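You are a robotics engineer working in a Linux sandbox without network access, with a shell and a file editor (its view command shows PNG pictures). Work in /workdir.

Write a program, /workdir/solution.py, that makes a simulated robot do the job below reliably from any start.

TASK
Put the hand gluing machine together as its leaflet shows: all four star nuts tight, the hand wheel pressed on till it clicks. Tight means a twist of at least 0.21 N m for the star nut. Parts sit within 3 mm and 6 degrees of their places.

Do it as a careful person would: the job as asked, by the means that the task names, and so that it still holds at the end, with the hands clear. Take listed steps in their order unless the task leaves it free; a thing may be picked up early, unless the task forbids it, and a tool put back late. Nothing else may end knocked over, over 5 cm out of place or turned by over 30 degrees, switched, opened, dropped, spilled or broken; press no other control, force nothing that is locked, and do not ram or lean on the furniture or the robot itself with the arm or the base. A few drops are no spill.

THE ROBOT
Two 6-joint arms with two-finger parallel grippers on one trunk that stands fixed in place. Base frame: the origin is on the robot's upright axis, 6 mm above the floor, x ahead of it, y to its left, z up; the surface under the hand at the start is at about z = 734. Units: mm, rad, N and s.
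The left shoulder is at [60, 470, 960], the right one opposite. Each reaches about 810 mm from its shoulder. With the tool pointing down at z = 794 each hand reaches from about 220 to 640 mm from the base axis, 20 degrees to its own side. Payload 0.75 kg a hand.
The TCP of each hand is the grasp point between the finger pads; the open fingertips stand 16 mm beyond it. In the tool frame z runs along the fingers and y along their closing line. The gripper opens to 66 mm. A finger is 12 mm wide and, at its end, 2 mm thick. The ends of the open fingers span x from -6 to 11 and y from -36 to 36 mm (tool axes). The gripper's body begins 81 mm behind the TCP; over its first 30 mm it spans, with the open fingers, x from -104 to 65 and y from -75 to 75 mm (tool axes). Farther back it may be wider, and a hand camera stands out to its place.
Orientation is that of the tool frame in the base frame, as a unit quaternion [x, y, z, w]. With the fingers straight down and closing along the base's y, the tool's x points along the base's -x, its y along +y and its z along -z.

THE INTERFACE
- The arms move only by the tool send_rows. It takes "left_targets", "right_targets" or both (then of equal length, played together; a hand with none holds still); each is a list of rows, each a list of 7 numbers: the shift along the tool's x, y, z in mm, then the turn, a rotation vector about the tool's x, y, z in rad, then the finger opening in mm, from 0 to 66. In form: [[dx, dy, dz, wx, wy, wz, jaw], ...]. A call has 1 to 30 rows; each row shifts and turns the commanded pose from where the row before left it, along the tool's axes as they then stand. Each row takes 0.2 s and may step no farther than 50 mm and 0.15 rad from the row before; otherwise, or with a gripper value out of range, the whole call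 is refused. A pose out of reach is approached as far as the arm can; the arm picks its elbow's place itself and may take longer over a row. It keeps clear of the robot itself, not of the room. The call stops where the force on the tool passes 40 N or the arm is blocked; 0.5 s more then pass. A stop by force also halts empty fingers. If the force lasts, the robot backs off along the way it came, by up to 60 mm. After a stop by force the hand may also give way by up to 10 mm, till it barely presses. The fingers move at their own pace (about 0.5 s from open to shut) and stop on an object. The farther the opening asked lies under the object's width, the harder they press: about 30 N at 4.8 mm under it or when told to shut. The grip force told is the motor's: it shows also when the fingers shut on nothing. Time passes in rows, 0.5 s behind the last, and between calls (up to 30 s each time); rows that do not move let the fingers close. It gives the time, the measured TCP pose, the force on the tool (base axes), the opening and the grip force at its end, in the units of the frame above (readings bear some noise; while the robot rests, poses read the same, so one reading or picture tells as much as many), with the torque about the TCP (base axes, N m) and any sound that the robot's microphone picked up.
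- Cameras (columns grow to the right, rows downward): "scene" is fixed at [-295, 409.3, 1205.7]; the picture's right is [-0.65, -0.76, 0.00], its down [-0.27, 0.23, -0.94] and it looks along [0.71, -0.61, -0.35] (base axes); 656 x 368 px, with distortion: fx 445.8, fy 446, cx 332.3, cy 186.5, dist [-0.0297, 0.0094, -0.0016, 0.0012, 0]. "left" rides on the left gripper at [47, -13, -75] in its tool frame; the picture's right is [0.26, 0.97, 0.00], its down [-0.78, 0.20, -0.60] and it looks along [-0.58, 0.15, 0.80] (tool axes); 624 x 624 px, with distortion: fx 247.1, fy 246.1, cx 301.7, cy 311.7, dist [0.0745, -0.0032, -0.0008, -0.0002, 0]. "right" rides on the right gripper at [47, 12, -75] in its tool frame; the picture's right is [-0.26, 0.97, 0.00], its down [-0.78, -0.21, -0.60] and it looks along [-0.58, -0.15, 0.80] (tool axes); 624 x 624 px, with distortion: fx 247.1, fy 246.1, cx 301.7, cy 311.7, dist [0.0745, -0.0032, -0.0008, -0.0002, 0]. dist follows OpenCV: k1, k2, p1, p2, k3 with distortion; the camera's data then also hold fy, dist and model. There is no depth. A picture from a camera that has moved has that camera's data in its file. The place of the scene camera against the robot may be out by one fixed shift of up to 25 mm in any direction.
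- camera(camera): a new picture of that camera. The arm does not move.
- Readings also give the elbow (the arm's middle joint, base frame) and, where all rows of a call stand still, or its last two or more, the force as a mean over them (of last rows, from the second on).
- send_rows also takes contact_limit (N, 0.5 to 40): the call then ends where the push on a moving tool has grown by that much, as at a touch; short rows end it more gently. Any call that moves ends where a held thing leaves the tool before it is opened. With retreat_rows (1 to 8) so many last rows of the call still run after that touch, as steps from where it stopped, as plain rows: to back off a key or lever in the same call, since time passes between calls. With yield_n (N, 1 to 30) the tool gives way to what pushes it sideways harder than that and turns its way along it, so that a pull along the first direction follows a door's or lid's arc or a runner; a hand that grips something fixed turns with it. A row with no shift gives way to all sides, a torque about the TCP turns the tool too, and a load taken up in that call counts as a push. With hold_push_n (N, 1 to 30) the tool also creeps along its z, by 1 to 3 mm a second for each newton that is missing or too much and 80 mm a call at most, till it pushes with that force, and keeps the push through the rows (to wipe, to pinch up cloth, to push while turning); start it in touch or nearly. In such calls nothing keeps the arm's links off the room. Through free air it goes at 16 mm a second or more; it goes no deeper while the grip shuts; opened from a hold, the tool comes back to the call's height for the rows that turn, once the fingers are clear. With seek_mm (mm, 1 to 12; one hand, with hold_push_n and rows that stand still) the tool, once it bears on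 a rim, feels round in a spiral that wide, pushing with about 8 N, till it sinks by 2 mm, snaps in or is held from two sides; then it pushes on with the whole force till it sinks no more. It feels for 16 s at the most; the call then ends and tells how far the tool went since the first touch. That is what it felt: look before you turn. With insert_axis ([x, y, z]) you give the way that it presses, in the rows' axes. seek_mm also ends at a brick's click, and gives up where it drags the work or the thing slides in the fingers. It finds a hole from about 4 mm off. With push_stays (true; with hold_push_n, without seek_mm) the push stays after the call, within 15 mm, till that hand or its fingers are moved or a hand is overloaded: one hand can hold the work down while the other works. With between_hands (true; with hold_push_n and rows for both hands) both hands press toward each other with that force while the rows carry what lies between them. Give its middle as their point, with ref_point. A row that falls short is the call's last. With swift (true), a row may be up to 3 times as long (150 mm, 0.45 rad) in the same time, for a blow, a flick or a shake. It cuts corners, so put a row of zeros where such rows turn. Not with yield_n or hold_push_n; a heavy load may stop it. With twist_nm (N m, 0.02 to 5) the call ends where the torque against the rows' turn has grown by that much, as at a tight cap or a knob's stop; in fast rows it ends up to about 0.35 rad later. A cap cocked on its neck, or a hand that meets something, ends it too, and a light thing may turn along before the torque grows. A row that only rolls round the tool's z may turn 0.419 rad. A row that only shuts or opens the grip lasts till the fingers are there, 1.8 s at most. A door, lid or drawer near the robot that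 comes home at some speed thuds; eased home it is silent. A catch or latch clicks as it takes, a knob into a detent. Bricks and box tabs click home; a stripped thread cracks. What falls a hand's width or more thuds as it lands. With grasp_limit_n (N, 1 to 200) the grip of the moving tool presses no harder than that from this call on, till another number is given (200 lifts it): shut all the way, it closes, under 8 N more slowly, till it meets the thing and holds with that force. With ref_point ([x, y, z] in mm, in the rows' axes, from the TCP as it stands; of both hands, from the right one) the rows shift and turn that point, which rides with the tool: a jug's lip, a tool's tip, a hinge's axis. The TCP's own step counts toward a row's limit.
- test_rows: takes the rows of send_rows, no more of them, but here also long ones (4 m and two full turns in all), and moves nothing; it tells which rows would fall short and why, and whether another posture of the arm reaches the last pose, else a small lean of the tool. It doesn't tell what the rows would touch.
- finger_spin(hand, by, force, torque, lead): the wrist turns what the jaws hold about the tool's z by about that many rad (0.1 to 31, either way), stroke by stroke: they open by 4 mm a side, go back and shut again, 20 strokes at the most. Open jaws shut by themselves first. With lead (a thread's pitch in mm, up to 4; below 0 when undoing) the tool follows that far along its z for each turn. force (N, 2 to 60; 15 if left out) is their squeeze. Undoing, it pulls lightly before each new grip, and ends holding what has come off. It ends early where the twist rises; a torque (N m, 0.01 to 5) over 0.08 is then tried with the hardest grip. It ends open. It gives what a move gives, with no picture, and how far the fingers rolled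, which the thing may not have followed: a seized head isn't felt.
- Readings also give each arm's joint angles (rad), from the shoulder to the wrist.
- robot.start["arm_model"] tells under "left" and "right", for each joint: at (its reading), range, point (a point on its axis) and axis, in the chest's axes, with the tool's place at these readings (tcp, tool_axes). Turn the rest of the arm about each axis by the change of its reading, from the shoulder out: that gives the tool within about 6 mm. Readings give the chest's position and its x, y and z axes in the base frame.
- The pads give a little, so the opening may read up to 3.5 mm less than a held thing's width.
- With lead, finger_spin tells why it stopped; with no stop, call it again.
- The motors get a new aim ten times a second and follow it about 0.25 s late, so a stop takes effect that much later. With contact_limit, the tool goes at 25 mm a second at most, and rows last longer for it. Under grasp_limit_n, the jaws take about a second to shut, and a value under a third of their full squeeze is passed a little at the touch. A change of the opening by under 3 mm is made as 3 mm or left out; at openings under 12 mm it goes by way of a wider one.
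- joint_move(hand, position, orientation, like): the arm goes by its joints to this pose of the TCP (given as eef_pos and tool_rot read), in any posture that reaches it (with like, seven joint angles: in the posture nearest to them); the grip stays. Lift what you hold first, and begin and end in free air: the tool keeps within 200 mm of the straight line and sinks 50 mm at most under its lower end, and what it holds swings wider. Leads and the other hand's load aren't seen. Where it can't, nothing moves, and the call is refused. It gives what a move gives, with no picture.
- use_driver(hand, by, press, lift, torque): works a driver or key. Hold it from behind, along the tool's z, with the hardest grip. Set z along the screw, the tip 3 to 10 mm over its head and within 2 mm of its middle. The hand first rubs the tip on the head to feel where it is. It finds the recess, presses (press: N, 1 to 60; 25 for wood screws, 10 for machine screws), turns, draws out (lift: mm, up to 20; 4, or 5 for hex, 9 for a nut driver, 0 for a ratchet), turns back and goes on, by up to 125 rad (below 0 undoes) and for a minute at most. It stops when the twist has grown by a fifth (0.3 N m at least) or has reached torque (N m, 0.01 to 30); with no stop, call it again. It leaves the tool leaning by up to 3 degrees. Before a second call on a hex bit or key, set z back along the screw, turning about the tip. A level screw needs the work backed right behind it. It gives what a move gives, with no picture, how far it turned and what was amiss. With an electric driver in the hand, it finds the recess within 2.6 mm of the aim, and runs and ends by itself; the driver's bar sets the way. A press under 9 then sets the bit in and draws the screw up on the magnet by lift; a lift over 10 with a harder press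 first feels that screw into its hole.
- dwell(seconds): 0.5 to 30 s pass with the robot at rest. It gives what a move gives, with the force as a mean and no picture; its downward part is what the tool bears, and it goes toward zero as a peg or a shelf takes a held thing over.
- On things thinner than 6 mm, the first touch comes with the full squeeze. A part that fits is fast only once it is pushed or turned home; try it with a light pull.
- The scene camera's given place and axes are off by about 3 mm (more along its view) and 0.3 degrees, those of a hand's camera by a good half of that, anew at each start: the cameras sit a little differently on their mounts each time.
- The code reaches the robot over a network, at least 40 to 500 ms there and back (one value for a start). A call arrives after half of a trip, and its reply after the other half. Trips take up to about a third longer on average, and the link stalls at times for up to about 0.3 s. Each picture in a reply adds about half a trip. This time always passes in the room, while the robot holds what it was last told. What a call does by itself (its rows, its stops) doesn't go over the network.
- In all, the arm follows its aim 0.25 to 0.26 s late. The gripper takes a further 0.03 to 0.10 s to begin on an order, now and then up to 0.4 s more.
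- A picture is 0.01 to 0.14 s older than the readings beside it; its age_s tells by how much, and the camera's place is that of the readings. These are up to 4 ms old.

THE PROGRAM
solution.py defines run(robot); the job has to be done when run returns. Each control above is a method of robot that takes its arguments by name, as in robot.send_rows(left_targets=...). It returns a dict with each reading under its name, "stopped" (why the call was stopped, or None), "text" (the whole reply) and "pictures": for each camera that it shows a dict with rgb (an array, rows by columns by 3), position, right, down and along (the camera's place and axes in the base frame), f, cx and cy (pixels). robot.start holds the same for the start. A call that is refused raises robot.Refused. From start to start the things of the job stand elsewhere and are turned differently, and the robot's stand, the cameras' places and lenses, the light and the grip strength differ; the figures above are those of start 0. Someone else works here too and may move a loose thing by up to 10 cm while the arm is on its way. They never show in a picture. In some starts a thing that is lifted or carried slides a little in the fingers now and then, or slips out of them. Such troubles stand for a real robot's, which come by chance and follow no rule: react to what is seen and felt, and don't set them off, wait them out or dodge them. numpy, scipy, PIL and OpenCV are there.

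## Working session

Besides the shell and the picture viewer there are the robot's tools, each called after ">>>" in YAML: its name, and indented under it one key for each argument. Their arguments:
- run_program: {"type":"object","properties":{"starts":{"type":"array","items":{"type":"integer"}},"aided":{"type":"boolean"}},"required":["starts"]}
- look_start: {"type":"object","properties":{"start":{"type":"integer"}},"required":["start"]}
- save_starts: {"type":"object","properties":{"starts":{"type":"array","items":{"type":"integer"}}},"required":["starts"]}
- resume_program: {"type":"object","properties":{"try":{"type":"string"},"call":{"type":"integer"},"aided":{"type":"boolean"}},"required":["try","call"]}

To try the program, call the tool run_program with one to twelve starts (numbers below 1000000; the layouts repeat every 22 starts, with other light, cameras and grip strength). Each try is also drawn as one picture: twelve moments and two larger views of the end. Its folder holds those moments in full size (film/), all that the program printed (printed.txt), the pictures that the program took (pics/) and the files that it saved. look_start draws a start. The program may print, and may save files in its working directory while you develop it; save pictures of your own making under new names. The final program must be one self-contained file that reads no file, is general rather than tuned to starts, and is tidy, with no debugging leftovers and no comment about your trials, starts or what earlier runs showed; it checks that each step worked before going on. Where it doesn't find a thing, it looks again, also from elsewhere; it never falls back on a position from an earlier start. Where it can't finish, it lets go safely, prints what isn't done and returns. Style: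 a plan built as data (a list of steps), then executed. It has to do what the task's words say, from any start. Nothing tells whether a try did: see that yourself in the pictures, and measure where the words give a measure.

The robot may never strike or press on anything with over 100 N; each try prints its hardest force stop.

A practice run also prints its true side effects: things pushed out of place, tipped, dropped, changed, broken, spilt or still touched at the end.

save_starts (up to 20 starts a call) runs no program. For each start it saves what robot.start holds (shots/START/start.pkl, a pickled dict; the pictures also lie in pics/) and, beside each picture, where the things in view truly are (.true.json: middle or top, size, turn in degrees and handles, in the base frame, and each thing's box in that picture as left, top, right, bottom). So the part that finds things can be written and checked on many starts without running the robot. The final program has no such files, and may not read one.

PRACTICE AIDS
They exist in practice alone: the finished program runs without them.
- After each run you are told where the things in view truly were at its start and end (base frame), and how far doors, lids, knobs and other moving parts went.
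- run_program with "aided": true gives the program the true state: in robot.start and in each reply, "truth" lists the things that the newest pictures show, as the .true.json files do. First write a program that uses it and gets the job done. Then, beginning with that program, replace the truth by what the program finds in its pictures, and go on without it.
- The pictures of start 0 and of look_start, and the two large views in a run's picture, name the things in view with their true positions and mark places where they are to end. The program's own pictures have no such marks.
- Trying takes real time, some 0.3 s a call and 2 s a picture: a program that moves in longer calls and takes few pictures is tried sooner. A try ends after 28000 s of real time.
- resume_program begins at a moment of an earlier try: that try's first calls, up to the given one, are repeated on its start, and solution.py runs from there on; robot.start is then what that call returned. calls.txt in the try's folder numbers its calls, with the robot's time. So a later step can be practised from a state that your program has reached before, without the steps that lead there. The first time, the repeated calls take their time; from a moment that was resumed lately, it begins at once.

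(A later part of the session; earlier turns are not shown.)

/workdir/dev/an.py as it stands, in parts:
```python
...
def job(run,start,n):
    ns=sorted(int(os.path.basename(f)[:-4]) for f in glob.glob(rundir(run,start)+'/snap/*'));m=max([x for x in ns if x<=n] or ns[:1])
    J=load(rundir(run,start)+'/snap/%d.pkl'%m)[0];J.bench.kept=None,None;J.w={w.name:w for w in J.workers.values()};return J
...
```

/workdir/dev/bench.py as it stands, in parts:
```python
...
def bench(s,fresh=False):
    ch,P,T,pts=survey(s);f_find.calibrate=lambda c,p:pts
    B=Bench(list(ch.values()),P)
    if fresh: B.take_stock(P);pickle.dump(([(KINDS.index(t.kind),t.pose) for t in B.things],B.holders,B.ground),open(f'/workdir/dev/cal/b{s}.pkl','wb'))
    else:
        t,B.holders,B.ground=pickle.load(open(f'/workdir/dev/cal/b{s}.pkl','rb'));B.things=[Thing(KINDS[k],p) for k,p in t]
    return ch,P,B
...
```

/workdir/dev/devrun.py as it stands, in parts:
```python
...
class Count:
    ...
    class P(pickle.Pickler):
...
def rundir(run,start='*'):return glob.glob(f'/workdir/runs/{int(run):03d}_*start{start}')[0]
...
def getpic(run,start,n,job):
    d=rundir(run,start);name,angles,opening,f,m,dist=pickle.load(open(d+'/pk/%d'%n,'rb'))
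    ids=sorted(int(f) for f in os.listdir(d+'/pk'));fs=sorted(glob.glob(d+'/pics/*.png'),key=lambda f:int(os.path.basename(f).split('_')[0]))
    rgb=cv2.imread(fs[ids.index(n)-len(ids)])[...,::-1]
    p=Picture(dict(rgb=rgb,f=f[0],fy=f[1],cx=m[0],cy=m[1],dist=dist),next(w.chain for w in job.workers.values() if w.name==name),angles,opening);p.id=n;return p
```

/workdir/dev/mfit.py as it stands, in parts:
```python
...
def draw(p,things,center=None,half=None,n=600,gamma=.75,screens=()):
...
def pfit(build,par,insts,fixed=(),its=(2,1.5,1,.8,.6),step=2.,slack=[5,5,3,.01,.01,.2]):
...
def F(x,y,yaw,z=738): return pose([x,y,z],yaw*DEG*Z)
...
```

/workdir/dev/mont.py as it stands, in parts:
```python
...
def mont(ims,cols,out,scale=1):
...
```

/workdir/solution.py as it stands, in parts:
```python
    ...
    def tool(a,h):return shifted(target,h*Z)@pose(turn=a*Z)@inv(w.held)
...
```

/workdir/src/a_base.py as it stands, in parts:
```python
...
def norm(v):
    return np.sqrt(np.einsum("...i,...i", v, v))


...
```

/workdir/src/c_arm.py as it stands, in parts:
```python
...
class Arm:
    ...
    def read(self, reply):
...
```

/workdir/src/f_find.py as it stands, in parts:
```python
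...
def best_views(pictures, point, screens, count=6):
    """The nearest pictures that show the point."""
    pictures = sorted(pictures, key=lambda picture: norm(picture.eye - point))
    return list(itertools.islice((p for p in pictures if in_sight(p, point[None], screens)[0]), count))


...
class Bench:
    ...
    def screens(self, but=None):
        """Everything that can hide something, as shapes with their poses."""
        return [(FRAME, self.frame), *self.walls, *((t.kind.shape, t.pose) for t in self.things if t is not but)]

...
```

View /tmp/a.png

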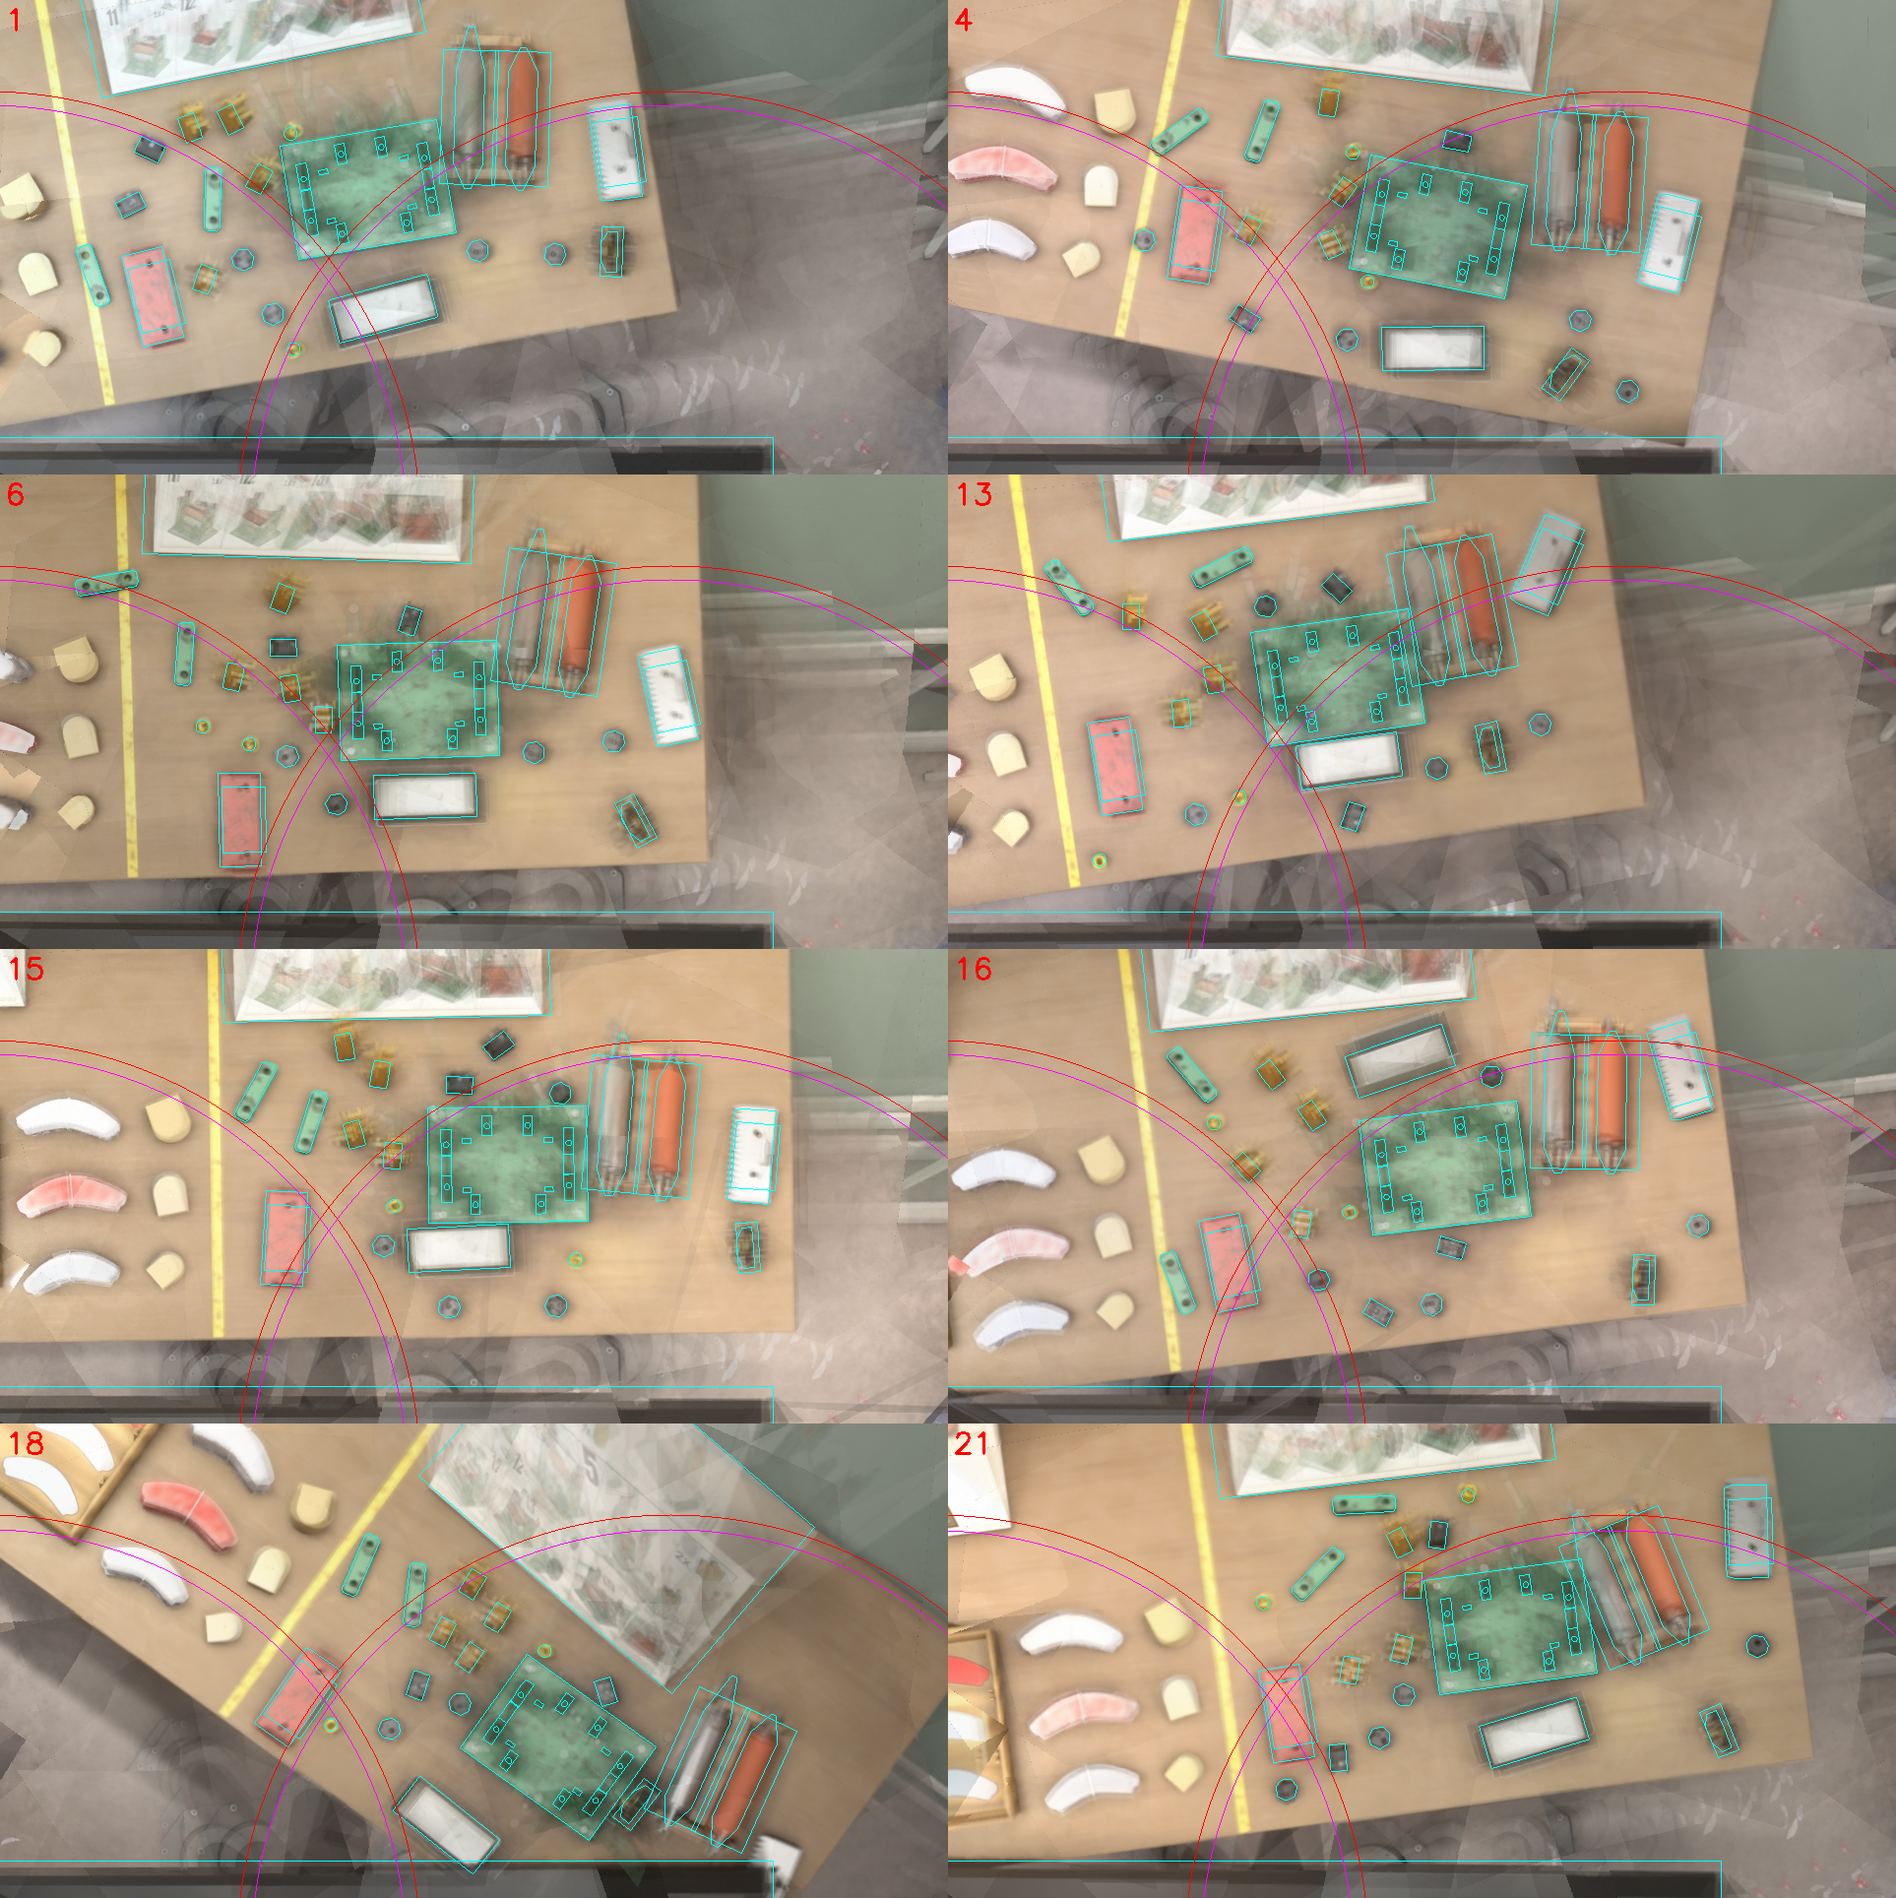

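```bash
cd /workdir; grep -v '      >' runs/017_start2/log.txt | cut -c1-200 | grep -v "settle\|in hand\|measure" | sed -n 1,200p
```

```text
  51 guess trough [ 273.5 -251.7  756. ] 0.70
  51 guess stripper comb [ 509.2 -589.7  759.1] 0.79
  51 guess rubber roller [ 481.3 -465.8  765.7] 0.76
  51 guess feed plate [305.   -1.9 758.8] 0.75
  51 guess steel roller [ 489.8 -393.1  764.7] 0.67
  51 guess bridge bar [542.5   3.9 742.9] 0.88
  51 guess bridge bar [548.7 124.7 743.1] 0.86
  51 guess rubber spring [ 581.1 -310.5  746.3] 0.87
  51 guess rubber spring [487.4 -84.  746.1] 0.89
  51 guess bearing block [ 576.5 -133.1  758.4] 0.68
  51 guess bearing block [445.9  -3.3 758. ] 0.72
  51 guess bearing block [559.4 -80.7 758.3] 0.68
  51 guess bearing block [ 439.1 -113.8  758.5] 0.72
  51 guess hand wheel [ 310.  -442.9  772.1] 0.60
  51 guess pressure pad [358.9  96.  751.6] 0.77
  51 guess pressure pad [ 375.2 -117.3  751.8] 0.75
  51 guess star nut [297.1 -71.3 746.8] 0.86
  51 guess star nut [ 247.3 -380.7  747.2] 0.86
  51 guess star nut [ 348.5 -527.9  746.6] 0.81
  51 guess star nut [ 526.1 -274.5  747.3] 0.82
  51 SNAP
  51 MOVE bearing block low in the left slot right cost 2.4 final True drop 50.0 grasp [ 4.9  0.  30.8  0.  10.   0. ] t 102.8
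  58    gripped 22.8 22.8 [ 0.1  0.1  0.4  0.  -0.   0. ]
  64    frame [-0.5 -0.  -1.2 -0.2  0.   0.1] 0.77
  68    frame [ 0.3  0.2  0.7  0.  -0.1 -0. ] 0.78
  75     insert aim 112.4 at 113.7 [ -2.    0.  113.7  -0.    0.4  -0.1]
  76     insert aim 97.7 at 97.5 [-0.1 -0.6 97.5 -0.1  0.3  0.1]
  77     insert aim 81.5 at 81.6 [-0.1 -0.6 81.6 -0.  -0.4 -0. ]
  78     insert aim 65.6 at 66.5 [-0.3  0.4 66.5  0.1 -0.2  0. ]
  79     insert aim 50.5 at 49.4 [ 0.   0.4 49.4  0.   0.5 -0.1]
  79    short 49.43195188238374 50.0
  82    frame [ 0.3  0.3  0.   0.   0.2 -0. ] 0.73
  82    SEAT bearing block [ 0.1  0.  -0.4 -0.  -0.4  0.2] 0.81
  82 SNAP
  82 MOVE bearing block low in the right slot right cost 3.5 final True drop 50.0 grasp [16.1  0.  32.1  0.  20.   0. ] t 169.7
  93    gripped 22.8 22.8 [ 2.  -0.4 -1.2 -0.3  0.1  0. ]
  99    frame [ 0.2  0.1 -0.   0.1  0.   0.1] 0.81
 103    frame [-0.1 -0.3  0.2 -0.1  0.1 -0. ] 0.74
 104     insert aim 111.8 at 112.5 [  0.5  -0.  112.5   0.2   0.2   0.1]
 105     insert aim 96.5 at 96.0 [ 0.2 -0.2 96.   0.  -0.1  0. ]
 106     insert aim 80.0 at 80.5 [-0.6  0.6 80.5 -0.1 -0.2  0. ]
 107     insert aim 64.5 at 64.8 [-0.1  0.8 64.8  0.3  0.   0.2]
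 108     insert aim 48.8 at 48.2 [ 0.2 -0.4 48.2 -0.1  0.  -0.1]
 108    short 48.2330602010092 50.0
 111    frame [-0.1  0.2 -0.6  0.1  0.1 -0.1] 0.78
 111    SEAT bearing block [ 0.3 -0.7 -0.7 -0.2 -0.2  0.1] 0.88
 111 SNAP
 111 MOVE trough between its locators right cost 3.0 final True drop 0.0 grasp [ 28.5 -20.4  39.2 -15.7 -15.7 -89. ] t 219.9
 121    gripped 2.3 2.6 [-0.4 -0.4  0.5 -0.2  0.   0.4]
 127    frame [-0.  -0.6  0.8  0.   0.1 -0.2] 0.78
 131    frame [-0.   0.5 -0.8 -0.  -0.   0. ] 0.80
 138     insert aim 5.1 at 6.3 [ 0.4 -2.1  6.3 -0.4 -0.2  0.1]
 139     insert aim -2.5 at 0.7 [-0.1 -0.2  0.7 -0.1  0.  -0.3]
 139    short 0.7416731267374025 0.0
 142    frame [-0.3  0.3  0.1  0.1 -0.1  0. ] 0.77
 142    SEAT trough [-0.   0.2  0.5 -0.8 -1.2 -0.5] 0.85
 142 SNAP
 142 MOVE steel roller in the lower blocks right cost 5.1 final True drop 6.0 grasp [  0.  -23.5  13.   -0.   -0.  -90. ] t 269.0
 153    gripped 39.3 40 [ 0.7 -0.3  0.6 -0.1 -0.  -0.1]
 158    frame [ 0.   0.  -0.8  0.  -0.1  0. ] 0.72
 162    frame [ 0.1  0.1  1.1  0.1 -0.1  0. ] 0.79
 164     insert aim 7.1 at 8.0 [-0.6 -0.5  8.  -0.2  0.2 -0. ]
 165     insert aim 3.5 at 3.9 [-0.7  0.7  3.9  0.3 -0.2  0.1]
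 165    short 3.8763495415596227 6.0
 168    frame [-0.1 -0.1 -0.1 -0.1  0.  -0. ] 0.78
 168    SEAT steel roller [ 0.2 -0.   0.9 -0.2  0.1  0.2] 0.82
 168 SNAP
 168 MOVE bearing block high in the left slot right cost 2.4 final True drop 10.0 grasp [ 6.2  0.  29.8  0.  20.   0. ] t 308.3
 178    gripped 23.0 22.8 [ 0.3 -0.   0.1  0.1  0.1 -0. ]
 183    frame [-0.  -0.  -1.  -0.2  0.  -0. ] 0.78
 187    frame [-0.1  0.2  0.4 -0.1 -0.1  0. ] 0.79
 189     insert aim 70.8 at 69.9 [ 0.7 -0.5 69.9  0.2 -0.1 -0.1]
 190     insert aim 53.9 at 53.2 [ 0.1 -1.2 53.2 -0.4  0.1 -0.1]
 191     insert aim 37.2 at 38.9 [-0.3 -0.1 38.9 -0.   0.1 -0.1]
 192     insert aim 22.9 at 23.3 [ 0.6  0.1 23.3  0.1 -0.2 -0.1]
 193     insert aim 7.5 at 7.5 [ 0.1 -0.1  7.5  0.1 -0.3 -0.2]
 193    short 7.4625455441520385 10.0
 196    frame [ 0.2  0.3  0.5  0.2  0.1 -0. ] 0.78
 196    SEAT bearing block [-0.3  0.2 -0.4 -0.3 -0.4  0. ] 0.83
 196 SNAP
 196 MOVE bearing block high in the right slot right cost 3.6 final False drop 0.0 grasp [  0.   -6.2  28.8  15.7  15.7 -89. ] t 354.8
 204    gripped 35.2 35.4 [ 0.4  0.1  0.7 -0.3  0.2  0. ]
 215 MOVE bearing block high in the right slot right cost 1.4 final True drop 10.0 grasp [ 3.5  0.  31.5  0.   0.   0. ] t 383.1
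 222    gripped 23.0 22.8 [ 0.2  0.3  0.3  0.1 -0.4  0.4]
 227    frame [-0.3  0.2  0.1  0.  -0.1 -0.1] 0.76
 231    frame [ 0.2 -0.1 -0.3  0.   0.  -0. ] 0.76
 232     insert aim 72.2 at 72.3 [ 0.5 -0.1 72.3 -0.2  0.2 -0. ]
 233     insert aim 56.3 at 55.4 [ 0.8 -0.2 55.4  0.1 -0.   0. ]
 234     insert aim 39.4 at 40.4 [ 0.3 -0.3 40.4  0.1 -0.  -0. ]
 235     insert aim 24.4 at 25.3 [ 0.4 -0.2 25.3 -0.4 -0.2  0. ]
 236     insert aim 9.3 at 9.1 [ 0.3 -0.4  9.1 -0.  -0.1  0.1]
 236    short 9.093335629217464 10.0
 239    frame [-0.1  0.2  0.2 -0.   0.1 -0. ] 0.77
 239    SEAT bearing block [-0.3  0.6  0.1  0.  -0.2 -0. ] 0.71
 239 SNAP
 239 MOVE rubber roller in the upper blocks right cost 0.4 final True drop 0.0 grasp [  0.   -3.5   8.5  -0.   -0.  -90. ] t 419.3
 246    gripped 39.3 40 [ 0.1  0.7 -0.3  0.   0.   0. ]
 251    frame [ 0.1  0.1 -0.9 -0.  -0.   0. ] 0.72
 255    frame [-0.  -0.2  0.8  0.  -0.1  0.1] 0.75
 257     insert aim 8.0 at 8.2 [ 0.5 -0.8  8.2 -0.2 -0.  -0.2]
 258     insert aim -2.5 at 4.2 [ 0.8 -0.5  4.2  0.  -0.3  0.1]
 259     insert aim -2.5 at 0.7 [ 0.6 -0.3  0.7 -0.  -0.1  0.2]
 259    short 0.7337596789767153 0.0
 262    frame [ 0.4  0.5  0.4 -0.1  0.   0. ] 0.77
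 262    SEAT rubber roller [ 0.1 -0.4  0.6  0.2 -1.   0.1] 0.90
 262 SNAP
 262 MOVE pressure pad in the left slot right cost 3.4 final True drop 14.0 grasp [ 7.1  0.  22.1  0.  20.   0. ] t 452.4
 273    gripped 21.9 22.8 [-1.5 -0.2 -0.5  0.3  0.3 -0. ]
 278    frame [-0.2  0.1 -0.9 -0.2 -0.1  0. ] 0.78
 282    frame [ 0.  -0.   0.5  0.  -0.   0. ] 0.78
 287     insert aim 29.7 at 32.7 [ 0.1  0.7 32.7  0.3 -0.1 -0. ]
 288     insert aim 25.7 at 29.8 [ 0.5  0.3 29.8  0.2 -0.2  0. ]
 289     insert aim 22.8 at 25.9 [ 0.6  0.4 25.9 -0.  -0.1 -0. ]
 290     insert aim 18.9 at 22.6 [ 0.9  0.1 22.6 -0.1 -0.2  0.1]
 291     insert aim 15.6 at 15.6 [ 0.3 -0.2 15.6 -0.2 -0.   0.2]
 292     insert aim 11.5 at 13.9 [ 0.9 -0.4 13.9 -0.1 -0.1  0.2]
 292    short 13.900947647973807 14.0
 295    frame [-0.1  0.2 -0.1 -0.   0.1 -0. ] 0.79
 295    SEAT pressure pad [ 0.6 -0.6 -2.5 -0.   0.2  0.1] 0.73
 295 SNAP
 295 MOVE pressure pad in the right slot right cost 3.6 final True drop 14.0 grasp [ 7.1  0.  22.1  0.  20.   0. ] t 496.6
 310    gripped 21.9 22.8 [-3.2  1.4  2.5 -0.7 -0.7  0. ]
 316    frame [ 0.3  0.2 -0.2  0.1  0.   0.1] 0.73
 320    frame [-0.2 -0.1 -1.   0.1  0.  -0.1] 0.80
 325     insert aim 32.4 at 33.2 [-0.2  0.3 33.2 -0.1  0.1  0. ]
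 326     insert aim 17.2 at 18.4 [ 0.  -0.1 18.4  0.  -0.3  0. ]
 327     insert aim 11.5 at 11.8 [-0.1 -0.1 11.8  0.  -0.2  0.1]
 327    short 11.767127825373253 14.0
 330    frame [ 0.2 -0.2  0.6  0.   0.   0. ] 0.77
 330    SEAT pressure pad [-1.  -0.5  1.2 -1.5  1.1 -1.1] 0.80
 330 SNAP
 330 MOVE rubber spring on the left pad right cost 1.4 final True drop 0.0 grasp [  0.   -3.5  25.   -0.   -0.  -90. ] t 549.9
 340    gripped 15.9 17.6 [-0.2 -1.8 -0.2 -0.1 -0.2  0.2]
 345    frame [-0.3 -0.1 -0.2 -0.1 -0.   0. ] 0.76
 349    frame [0.  0.4 0.3 0.1 0.  0. ] 0.74
 353     insert aim 4.1 at 5.5 [-0.  -0.9  5.5 -0.2  0.  -0.1]
 354     insert aim -2.5 at -1.0 [ 0.1 -0.4 -1.   0.2 -0.1 -0.1]
 354    short -0.9612883162112005 0.0
 357    frame [ 0.2  0.  -0.2 -0.  -0.  -0. ] 0.75
 357    SEAT rubber spring [-1.4  0.5  2.5 -0.3 -1.4  0. ] 0.90
 357 SNAP
 357 MOVE rubber spring on the right pad right cost 1.8 final True drop 0.0 grasp [  0.   -3.5  25.   -0.   -0.  -90. ] t 583.9
 364    gripped 16.1 17.6 [-0.6 -0.2  0.9  0.2  0.2 -0.3]
 369    frame [-0.1  0.2 -0.   0.1 -0.  -0. ] 0.79
 373    frame [-0.1  0.1 -0.1  0.   0.  -0.1] 0.79
 374     insert aim 5.0 at 5.8 [-0.1  0.3  5.8 -0.2  0.1  0.1]
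 375     insert aim -2.5 at -1.5 [ 0.4  0.1 -1.5  0.   0.  -0.1]
 375    short -1.5353419823473131 0.0
 378    frame [-0.1 -0.2  0.4 -0.   0.   0. ] 0.77
 378    SEAT rubber spring [-1.5  1.1  2.1 -0.6 -1.2 -0. ] 0.88
 378 SNAP
 378 MOVE bridge bar on the left studs right cost 2.8 final True drop 0.0 grasp [ -19.5    0.    17.5   46.6   -0.  -173.9] t 613.5
 388    gripped 21.4 22 [-0.8  0.5  0.2 -0.1 -0.2  0.3]
 393    frame [-0.1  0.1  0.1 -0.1 -0.1  0. ] 0.80
 397    frame [-0.   0.  -0.6 -0.1 -0.  -0. ] 0.80
 399     insert aim 21.0 at 21.2 [-0.2 -0.7 21.2  0.2 -0.   0.2]
 400     insert aim 5.2 at 6.5 [ 0.2  0.5  6.5  0.3  0.3 -0.1]
 401     insert aim -2.5 at 0.6 [ 1.1 -0.2  0.6  0.3 -0.3 -0.4]
 401    short 0.6042497027677611 0.0
 404    frame [ 0.  -0.1 -0.1  0.  -0.1 -0. ] 0.80
 404    SEAT bridge bar [ 0.7 -0.2  1.8  0.3 -0.  -0.6] 0.76
 404 SNAP
 405 MOVE bridge bar on the right studs left cost 5.6 final False drop 0.0 grasp [  -7.1    0.    17.1   31.3   -0.  -177.3] t 42.8
 417    gripped 21.4 22 [-0.3 -0.5  0.8 -0.3 -0.  -0.1]
 429 MOVE bridge bar on the right studs right cost 2.3 final True drop 0.0 grasp [ -0.5   0.   19.5   0.  -20.    0. ] t 659.7
 441    gripped 21.4 22 [-1.9 -0.1  0.6 -0.1 -1.  -0.1]
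 446    frame [ 0.2  0.2  0.6 -0.1  0.1  0. ] 0.75
 450    frame [-0.1 -0.1  0.  -0.1  0.1 -0. ] 0.76
 457     insert aim 20.6 at 21.7 [-0.6 -0.9 21.7 -0.3 -0.  -0.1]
 458     insert aim 5.7 at 6.2 [ 0.4  1.   6.2  0.1  0.  -0.2]
 459     insert aim -2.5 at -0.9 [ 0.4  0.6 -0.9  0.2 -0.2  0. ]
 459    short -0.903092027034724 0.0
 462    frame [-0.7 -0.  -0.1  0.  -0.2 -0.1] 0.76
 462    SEAT bridge bar [0.7 0.9 0.1 0.4 0.2 0.3] 0.81
 462 SNAP
 462 MOVE stripper comb on the rear pins right cost 1.6 final True drop 0.0 grasp [14.   3.5 23.   0.   0.  90. ] t 740.5
 473    gripped 11.5 11.0 [-0.3 -0.5 -0.2  0.1  0.4  0.2]
 478    frame [-0.4  0.1  0.  -0.  -0.1 -0. ] 0.84
 482    frame [ 0.4 -0.1  0.2  0.  -0.   0. ] 0.76
 489     insert aim 7.0 at 12.5 [ 2.7  2.  12.5  0.6 -1.   0. ]
 490     insert aim 5.5 at 11.4 [ 2.7  1.1 11.4  0.4 -1.  -0.2]
 491     insert aim 4.4 at 11.0 [ 2.4  0.7 11.   0.5 -0.8 -0.3]
 492     insert aim 4.0 at 7.6 [ 0.7 -0.2  7.6  0.4 -0.8 -0.1]
 493     insert aim 0.6 at 3.2 [ 0.9  0.6  3.2 -0.1 -0.   0.2]
 494     insert aim -2.5 at 1.3 [ 1.   0.6  1.3 -0.  -0.2  0.1]
 494    short 1.2961965874712305 0.0
 497    frame [-0.1 -0.1 -0.1 -0.  -0.   0. ] 0.82
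 497    SEAT stripper comb [ 0.7  0.5  1.3 -0.3 -0.7  0. ] 0.82
 497 SNAP
 497 MOVE feed plate on the front pins right cost 3.2 final True drop 0.0 grasp [-14.5 -61.6  23.4   0.  -10.    0. ] t 782.4
 507    gripped 4.6 4.5 [-0.3  0.2  0.4 -0.4  0.1  0.1]
 512    frame [-0.3 -0.1  0.2 -0.   0.1 -0. ] 0.70
 516    frame [-0.   0.4  0.3 -0.   0.   0.1] 0.67
 523     insert aim 6.3 at 8.6 [-0.2  0.4  8.6  0.  -0.  -0.1]
 524     insert aim 1.6 at 2.9 [ 0.6  0.3  2.9 -0.  -0.1 -0.1]
 525     insert aim -2.5 at -0.3 [ 0.7  0.2 -0.3  0.1 -0.2 -0.1]
 525    short -0.2682898858472023 0.0
 528    frame [ 0.4  0.1 -0.1 -0.   0.1  0. ] 0.71
 528    SEAT feed plate [ 0.2  0.6  0.4  0.4 -0.3 -0.2] 0.91
 528 SNAP
```

```bash
cd /workdir/dev; cat mfit.py; cat m2.py | head -60
```

```text
from cal2 import *
from b_geom import *
def draw(p,things,center=None,half=None,n=600,gamma=.75,screens=()):
    C=p.eye;sh,pl=things[0];c=apply(pl,sh.middle) if center is None else np.array(center,float);half=half or sh.radius*1.25
    d=unit(c-C);a=unit(np.cross(d,Z));b=np.cross(a,d)
    im=plane(p,np.eye(4),c,a,b,(-half,half),(-half,half),2*half/n,0,gamma)[:n,:n].copy()
    for sh,pl in things:
        pt,al,out,_=sh.outline(apply(inv(pl),C));ok=in_sight(p,apply(pl,pt+.6*out),list(things)+list(screens));W=apply(pl,pt[ok])-C
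        W=W*(norm(c-C)/(W@d))[:,None]
        for x,y in zip((W@a+half)*n/2/half,(half-W@b)*n/2/half):
            if abs(x)<9999 and abs(y)<9999: cv2.circle(im,(int(x*16),int(y*16)),14,(255,0,255),-1,cv2.LINE_AA,4)
    cv2.putText(im,str(getattr(p,'id','')),(0,14),0,.5,(0,255,255));return im
def pfit(build,par,insts,fixed=(),its=(2,1.5,1,.8,.6),step=2.,slack=[5,5,3,.01,.01,.2]):
    "insts: list of [pose, pictures, screens]"
    names=[k for k in par if k not in fixed];par=dict(par);p0=dict(par)
    for span in its:
        sol,hol=build(**par);sh=Shape(sol,hol,step);rows=[];rhs=[];n=len(names);N=n+6*len(insts)
        for k,I in enumerate(insts):
            if span==its[0]: I[0],sc=fit(sh,I[0],I[1],np.array(slack),screens=I[2],reach=4)
        # derivative of each edge sample by each parameter
        pt=sh.edges[:,0];D=np.zeros((len(pt),n,3));Vs=np.vstack(sol);o=np.cumsum([0]+[len(s) for s in sol]);seg=[]
        for s,oo in zip(sol,o):
            h=ConvexHull(s);seg+=[tuple(sorted(oo+np.delete(t,k))) for t in h.simplices for k in range(3)]
        seg=np.array(list(set(seg)));A=Vs[seg[:,0]];B=Vs[seg[:,1]]-A
        bi=np.zeros(len(pt),int);bt=np.zeros(len(pt))
        for i,x in enumerate(pt):
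            t=np.clip(((x-A)*B).sum(1)/(B*B).sum(1),0,1);bi[i]=norm(A+B*t[:,None]-x).argmin();bt[i]=t[bi[i]]
        for j,nm in enumerate(names):
            s2,h2=build(**dict(par,**{nm:par[nm]+.01}));dV=(np.vstack(s2)-Vs)*100
            D[:,j]=dV[seg[bi,0]]*(1-bt[:,None])+dV[seg[bi,1]]*bt[:,None]
            if hol: e=np.concatenate([Shape.hole_edges(*h) for h in h2])[:,0];D[-len(e):,j]=(e-pt[-len(e):])*100
        from scipy.spatial import cKDTree;tree=cKDTree(pt);H=np.zeros((N,N));g=np.zeros(N);sc=[]
        for k,(pl,pics,scr) in enumerate(insts):
            for p in pics:
                m=edge_matches(p,sh,pl,scr,span)
                if not m:continue
                point,_,out,_=sh.outline(apply(inv(pl),p.eye));point=point[in_sight(p,apply(pl,point+.6*out),[(sh,pl),*scr])]
                sl,scale,w,off,st=m;Jm=np.zeros((len(sl),N));Jm[:,:n]=np.einsum('nj,nkj->nk',sl[:,:3],D[tree.query(point)[1]]);Jm[:,n+6*k:n+6*k+6]=sl
                b=st*np.exp(-.5*(off/np.maximum(.5*span*scale,.7)[:,None])**2);aim=(b*off).sum(1)/(b.sum(1)+1e-9);t=w*b.sum(1)/(b.sum(1)+.5)
                H+=(Jm.T*t)@Jm;g+=Jm.T@(t*aim);sc.append(b.max(1).mean())
        Hi=np.linalg.inv(H+np.eye(N)*1);d=Hi@g*1.2
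        for j,nm in enumerate(names):par[nm]+=d[j]
        for k,I in enumerate(insts):I[0]=moved_by(sh,I[0],d[n+6*k:n+6*k+6])
    print(build.__name__,'score %.2f'%np.mean(sc),' '.join(f'{k}={par[k]:.2f}'+('?' if Hi[j,j]>.1 else '') for j,k in enumerate(names)))
    for I in insts:print('   at',I[0][:3,3],rotvec(I[0])/DEG)
    sol,hol=build(**par);return Shape(sol,hol,step),par
def F(x,y,yaw,z=738): return pose([x,y,z],yaw*DEG*Z)
def near(V,X,n,runs=(6,7)):
    l=[p for p in V.values() if p.id[0] in runs and in_sight(p,np.array([X],float),[])[0]]
    return sorted(l,key=lambda p:norm(p.eye-X))[:n]
from mfit import *
from m1 import frame
V=calibrated([9]);Z0=740
par=dict(bx=79,by=109,bz=10.6,y0=77,y1=91,xi=13.5,xo=50,xt=40.6,zc=138,zt=142,cx=3.6,cy=2,sill=26,sx=29,sy=84,sr=3.8,sz=166.3,f0=-67.5,f1=-40.6,fy0=38.4,fy1=51.4,fz=72.2,fpx=-55,fpy=45,pr=3.6,pt=2.5,pz=10,r0=40.5,r1=67.5,ry0=21.6,ry1=34.4,rz=72.2,rpx=55,rpy=28,l0=31,l1=36.4,ly0=49.4,ly1=62.2,lz=18.4)
I=[[F(431.4,-251.5,1,Z0),near(V,[431,-251,800],40),[]]]
fr,par=pfit(frame,par,I,its=(2,1.5,1,.8,.6,.6),step=2);FR=[(fr,I[0][0])];ims=[]
def block(hx,hy,cx,cy,h,u0,u1,u2,zu,zm):
    return [box(cx,cy+.5,(0,zu))]+mirrored(box(hx,(cy,hy),(0,zu)),'y')+mirrored(stacked(((u2,hx),(cy,hy),zu-.01),((u1,hx),(cy,hy),zu+3),((u1,hx),(cy,hy),zm),((u0,hx),(cy,hy),h)),'xy')+mirrored(stacked(((u2,cx),cy+.5,zu-.01),((u1,cx),cy+.5,zu+3),((u1,cx),cy+.5,zm),((u0,cx),cy+.5,h)),'x'),[]
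def pad(hx,hy,cx,cy,h,pr,pt,pz):
    return [box(cx,cy+.5,(0,h))]+mirrored(box(hx,(cy,hy),(0,h)),'y')+[turned([(h-1,pr),(pz-3,pr),(pz,pt)],sides=12)],[]
def spring(r,h,hole): return [turned([(0,r),(h,r)])],[(h*Z,Z,hole)]
def bar(hx,hy,h,cx,cy,d,hole):
    return [np.vstack([box(hx,hy-cy,(0,h)),box(hx-cx,hy,(0,h))])],[(h*Z+s*d*X,Z,hole) for s in(1,-1)]
def nut(ri,ro,lo,h,hub,hole): return lobes(7,ri,ro,lo,h)+[turned([(0,hub),(lo+1,hub)])],[(h*Z,Z,hole)]
def plate(x0,x1,hy,t,fx,fy,h,d,hole): return [box((x0,x1),hy,(0,t))]+mirrored(box((x0,fx),(fy,hy),(t-.01,h)),'y'),[(t*Z+s*d*Y,Z,hole) for s in(1,-1)]
def comb(x0,x1,xt,hy,t,g0,g1,gy,h,d,hole,tw):
    return [box((xt,x1),hy,(0,t)),box((g0,g1),gy,(1,h))]+[np.vstack([box((x0,),(y-tw,y+tw),(0,t)),box((xt+.01,),(y-hy/16,y+hy/16),(0,t))]) for y in (np.arange(16)-7.5)*hy/8],[(t*Z+s*d*Y,Z,hole) for s in(1,-1)]
def trough(hx,hy,bx,by,h,w,fl):
    return [box(bx-.5,by-.5,(0,fl))]+mirrored(stacked(((bx-w,bx),by,0),((hx-w,hx),hy,h)),'x')+mirrored(stacked((bx,(by-w,by),0),(hx,(hy-w,hy),h)),'y'),[]
def rubber(r,l,cr,cl,cl2,sr,sl): return [along_y([(-l,r),(l,r)]),along_y([(-cl2,sr),(-cl,cr),(cl,cr),(cl2,sr)]),along_y([(-sl,sr),(sl,sr)])],[]
def steel(r,l,cr,cl,cl2,sr,sl,end,k0,k1,k2,kr): return rubber(r,l,cr,cl,cl2,sr,sl)[0][:2]+[along_y([(-end,sr-1),(-end+1.5,sr),(sl,sr)]),along_y([(-k0,sr),(-k1,kr),(-k2,kr)])],[]
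def wheel(ri,ro,t,hub,hl,hole):
    return [s[:,[0,2,1]] for s in lobes(12,ri,ro,-t,t)]+[along_y([(0,hub),(hl,hub)])],[(-t*Y,-Y,hole)]
def go(b,par,places,z=0,n=14,show=2,runs=(6,7),**kw):
    I=[[F(x,y,yaw,Z0+z),near(V,[x,y,Z0+z+10],n,runs),FR] for x,y,yaw in places]
    sh,par=pfit(b,par,I,**kw)
    for k in range(show): ims.append(draw(I[0][1][k],[(sh,I[0][0])],n=380,screens=FR,gamma=.6))
go(block,dict(hx=18,hy=11.5,cx=12.9,cy=7.6,h=41,u0=8,u1=5.5,u2=2.5,zu=29,zm=38),[(446,-4,-75+90),(440,-114,2),(577,-134,-22),(560,-82,9)],runs=(6,),show=1)
go(block,dict(hx=18,hy=11.5,cx=12.9,cy=7.6,h=41,u0=8,u1=5.5,u2=2.5,zu=29,zm=38),[(446,-9,-57+90)],runs=(7,),n=8)
go(pad,dict(hx=18,hy=11.5,cx=12.9,cy=7.6,h=18,pr=4,pt=2.7,pz=27),[(359,96,29),(376,-116,66)])
go(spring,dict(r=9,h=16,hole=5),[(582,-311,0),(488,-84,0)],show=1)
go(bar,dict(hx=43,hy=11,h=10,cx=4,cy=5,d=29,hole=4.7),[(550,125,44),(544,4,27)],show=1)
go(nut,dict(ri=12.7,ro=15,lo=6,h=18,hub=9,hole=4.2),[(299,-70,155),(527,-275,55)])
go(plate,dict(x0=-23,x1=34,hy=64,t=4,fx=22,fy=60,h=18,d=45,hole=4.4),[(306,-7.5,89)],12)
go(comb,dict(x0=-34,x1=23,xt=-24,hy=64,t=4,g0=9,g1=20,gy=16,h=18,d=28,hole=4.4,tw=1.3),[(510,-595,-96)],12)
go(trough,dict(hx=30,hy=70,bx=30,by=70,h=36,w=2,fl=2),[(275,-251,-10)])
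go(rubber,dict(r=20,l=62,cr=8,cl=69,cl2=72,sr=5,sl=98),[(482,-465,94)],27,show=1)
go(steel,dict(r=20,l=62,cr=8,cl=69,cl2=72,sr=5,sl=98,end=124,k0=99,k1=102,k2=104,kr=7.5),[(477,-394,94)],27,show=1,runs=(6,))
go(wheel,dict(ri=25,ro=28,t=7.5,hub=12,hl=15.5,hole=5.3),[(312,-446,21)],34,slack=[5,5,3,.05,.3,.2],show=3)
mont(ims,5,'/tmp/m.png')
```

```bash
cd /workdir/dev; cat > m3.py <<'E'
from an import *
import re
src=open('mfit.py').read();exec(src[src.index('def pfit'):src.index('def F(')])
src=open('m2.py').read();exec(src[src.index('def block'):src.index('def go')])
def insts(kind,runs):
    out=[]
    for r,s in runs:
        L=open(rundir(r,s)+'/log.txt').read().split('\n');ns=[int(l[:4]) for l in L if 'measure '+kind.name in l]
        ids=sorted(int(f) for f in os.listdir(rundir(r,s)+'/pk'))[:24]
        for a,b in zip(ns,ns[1:]):
            if b-a!=2:continue
            J=job(r,s,a);P=[getpic(r,s,n,J) for n in(a,b)];th=min((t for t in J.bench.things if t.kind is kind),key=lambda t:norm(t.middle-P[1].tool[:3,3]))
            if norm(th.middle-P[1].tool[:3,3])>80:continue
            S=[getpic(r,s,n,J) for n in ids];out.append([th.pose,P+best_views(S,th.middle,J.bench.screens(th),8),J.bench.screens(th)])
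    return out
R=[(17,s) for s in(0,2,9,10,14)];ims=[]
for k,b,par in((PAD,pad,dict(hx=17.7,hy=11.2,cx=12.9,cy=7.6,h=17.6,pr=4,pt=2.7,pz=27)),(SPRING,spring,dict(r=9,h=16,hole=4.6)),(BLOCK,block,dict(hx=17.7,hy=11.4,cx=12.9,cy=7.6,h=41,u0=8,u1=6.4,u2=3.5,zu=28.4,zm=38))):
    I=insts(k,R)[:10];sh,par=pfit(b,par,I)
    for i in I[:3]:ims.append(draw(i[1][1],[(sh,i[0])],n=420,gamma=.55))
mont(ims,3,'/tmp/a.png')
E
rm -f /tmp/a.png; OMP_NUM_THREADS=1 python m3.py
```

```text
pad score 0.65 hx=17.70 hy=11.35 cx=12.79 cy=7.67 h=16.64 pr=3.93 pt=2.63 pz=25.99
   at [335.3 -36.2 737. ] [ 0.2  0.4 68.4]
   at [390.6 -79.  737.2] [ -1.3   2.2 155.7]
   at [ 375.4 -117.3  739.1] [-0.5 -0.2 66.4]
   at [358.8  96.  738.8] [ 0.6 -0.3 29.4]
   at [259.7 -18.7 741.1] [ 0.2  0.3 16.8]
   at [460.3  89.3 741.7] [ -0.7  -0.8 156.4]
   at [ 528.8 -218.9  742.7] [-0.  -0.1 61.4]
   at [ 474.7 -220.8  742.4] [-1.6 -1.1  7.9]
   at [ 470.  -109.8  749.4] [ 0.1  0.1 71.4]
   at [ 429.3 -165.4  748.9] [ -1.1  -0.9 161.3]
spring score 0.81 r=8.99 h=14.25 hole=4.45
   at [310.   58.3 736.9] [  0.4  -1.2 -29.6]
   at [456.3 172.1 736.9] [ 0.6 -0.6 62.3]
   at [ 581.3 -310.8  739.6] [-0.7 -0.7 36.7]
   at [487.6 -83.9 739.2] [-0.3 -0.5 17.5]
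   at [318.5 -66.3 741.8] [ 0.1  0.3 -1.1]
   at [ 239.2 -114.7  742.4] [-0.7  0.3  2.6]
   at [404.9  23.7 742.9] [ 0.  -0.5 42. ]
   at [ 573.  -267.3  749.6] [-0.6 -0.3 46.3]
block score 0.61 hx=17.73 hy=11.33 cx=12.83 cy=7.61 h=39.98 u0=7.85 u1=6.19 u2=3.34 zu=27.46 zm=36.52?
   at [395.1  -5.3 735.7] [ 0.5 -0.1 -4.1]
   at [ 574.3 -101.3  736.8] [-0.  -0.9  0.8]
   at [515.8 -38.8 736.9] [ -1.4   0.4 167. ]
   at [460.4 -61.9 736.6] [ 0.3 -0.2 -2.4]
   at [446.   -3.6 738.2] [-0.  -0.3 15. ]
   at [559.7 -80.7 738.4] [-0.1 -0.6  9. ]
   at [ 576.8 -133.2  738.6] [ -1.   -0.2 157.6]
   at [ 439.3 -113.8  738.6] [-0.1 -0.5  2. ]
   at [471.6  13.4 741. ] [ 0.5 -0.6 -3.1]
   at [523.4 -27.8 741. ] [ 0.5 -0.6  7.1]
```

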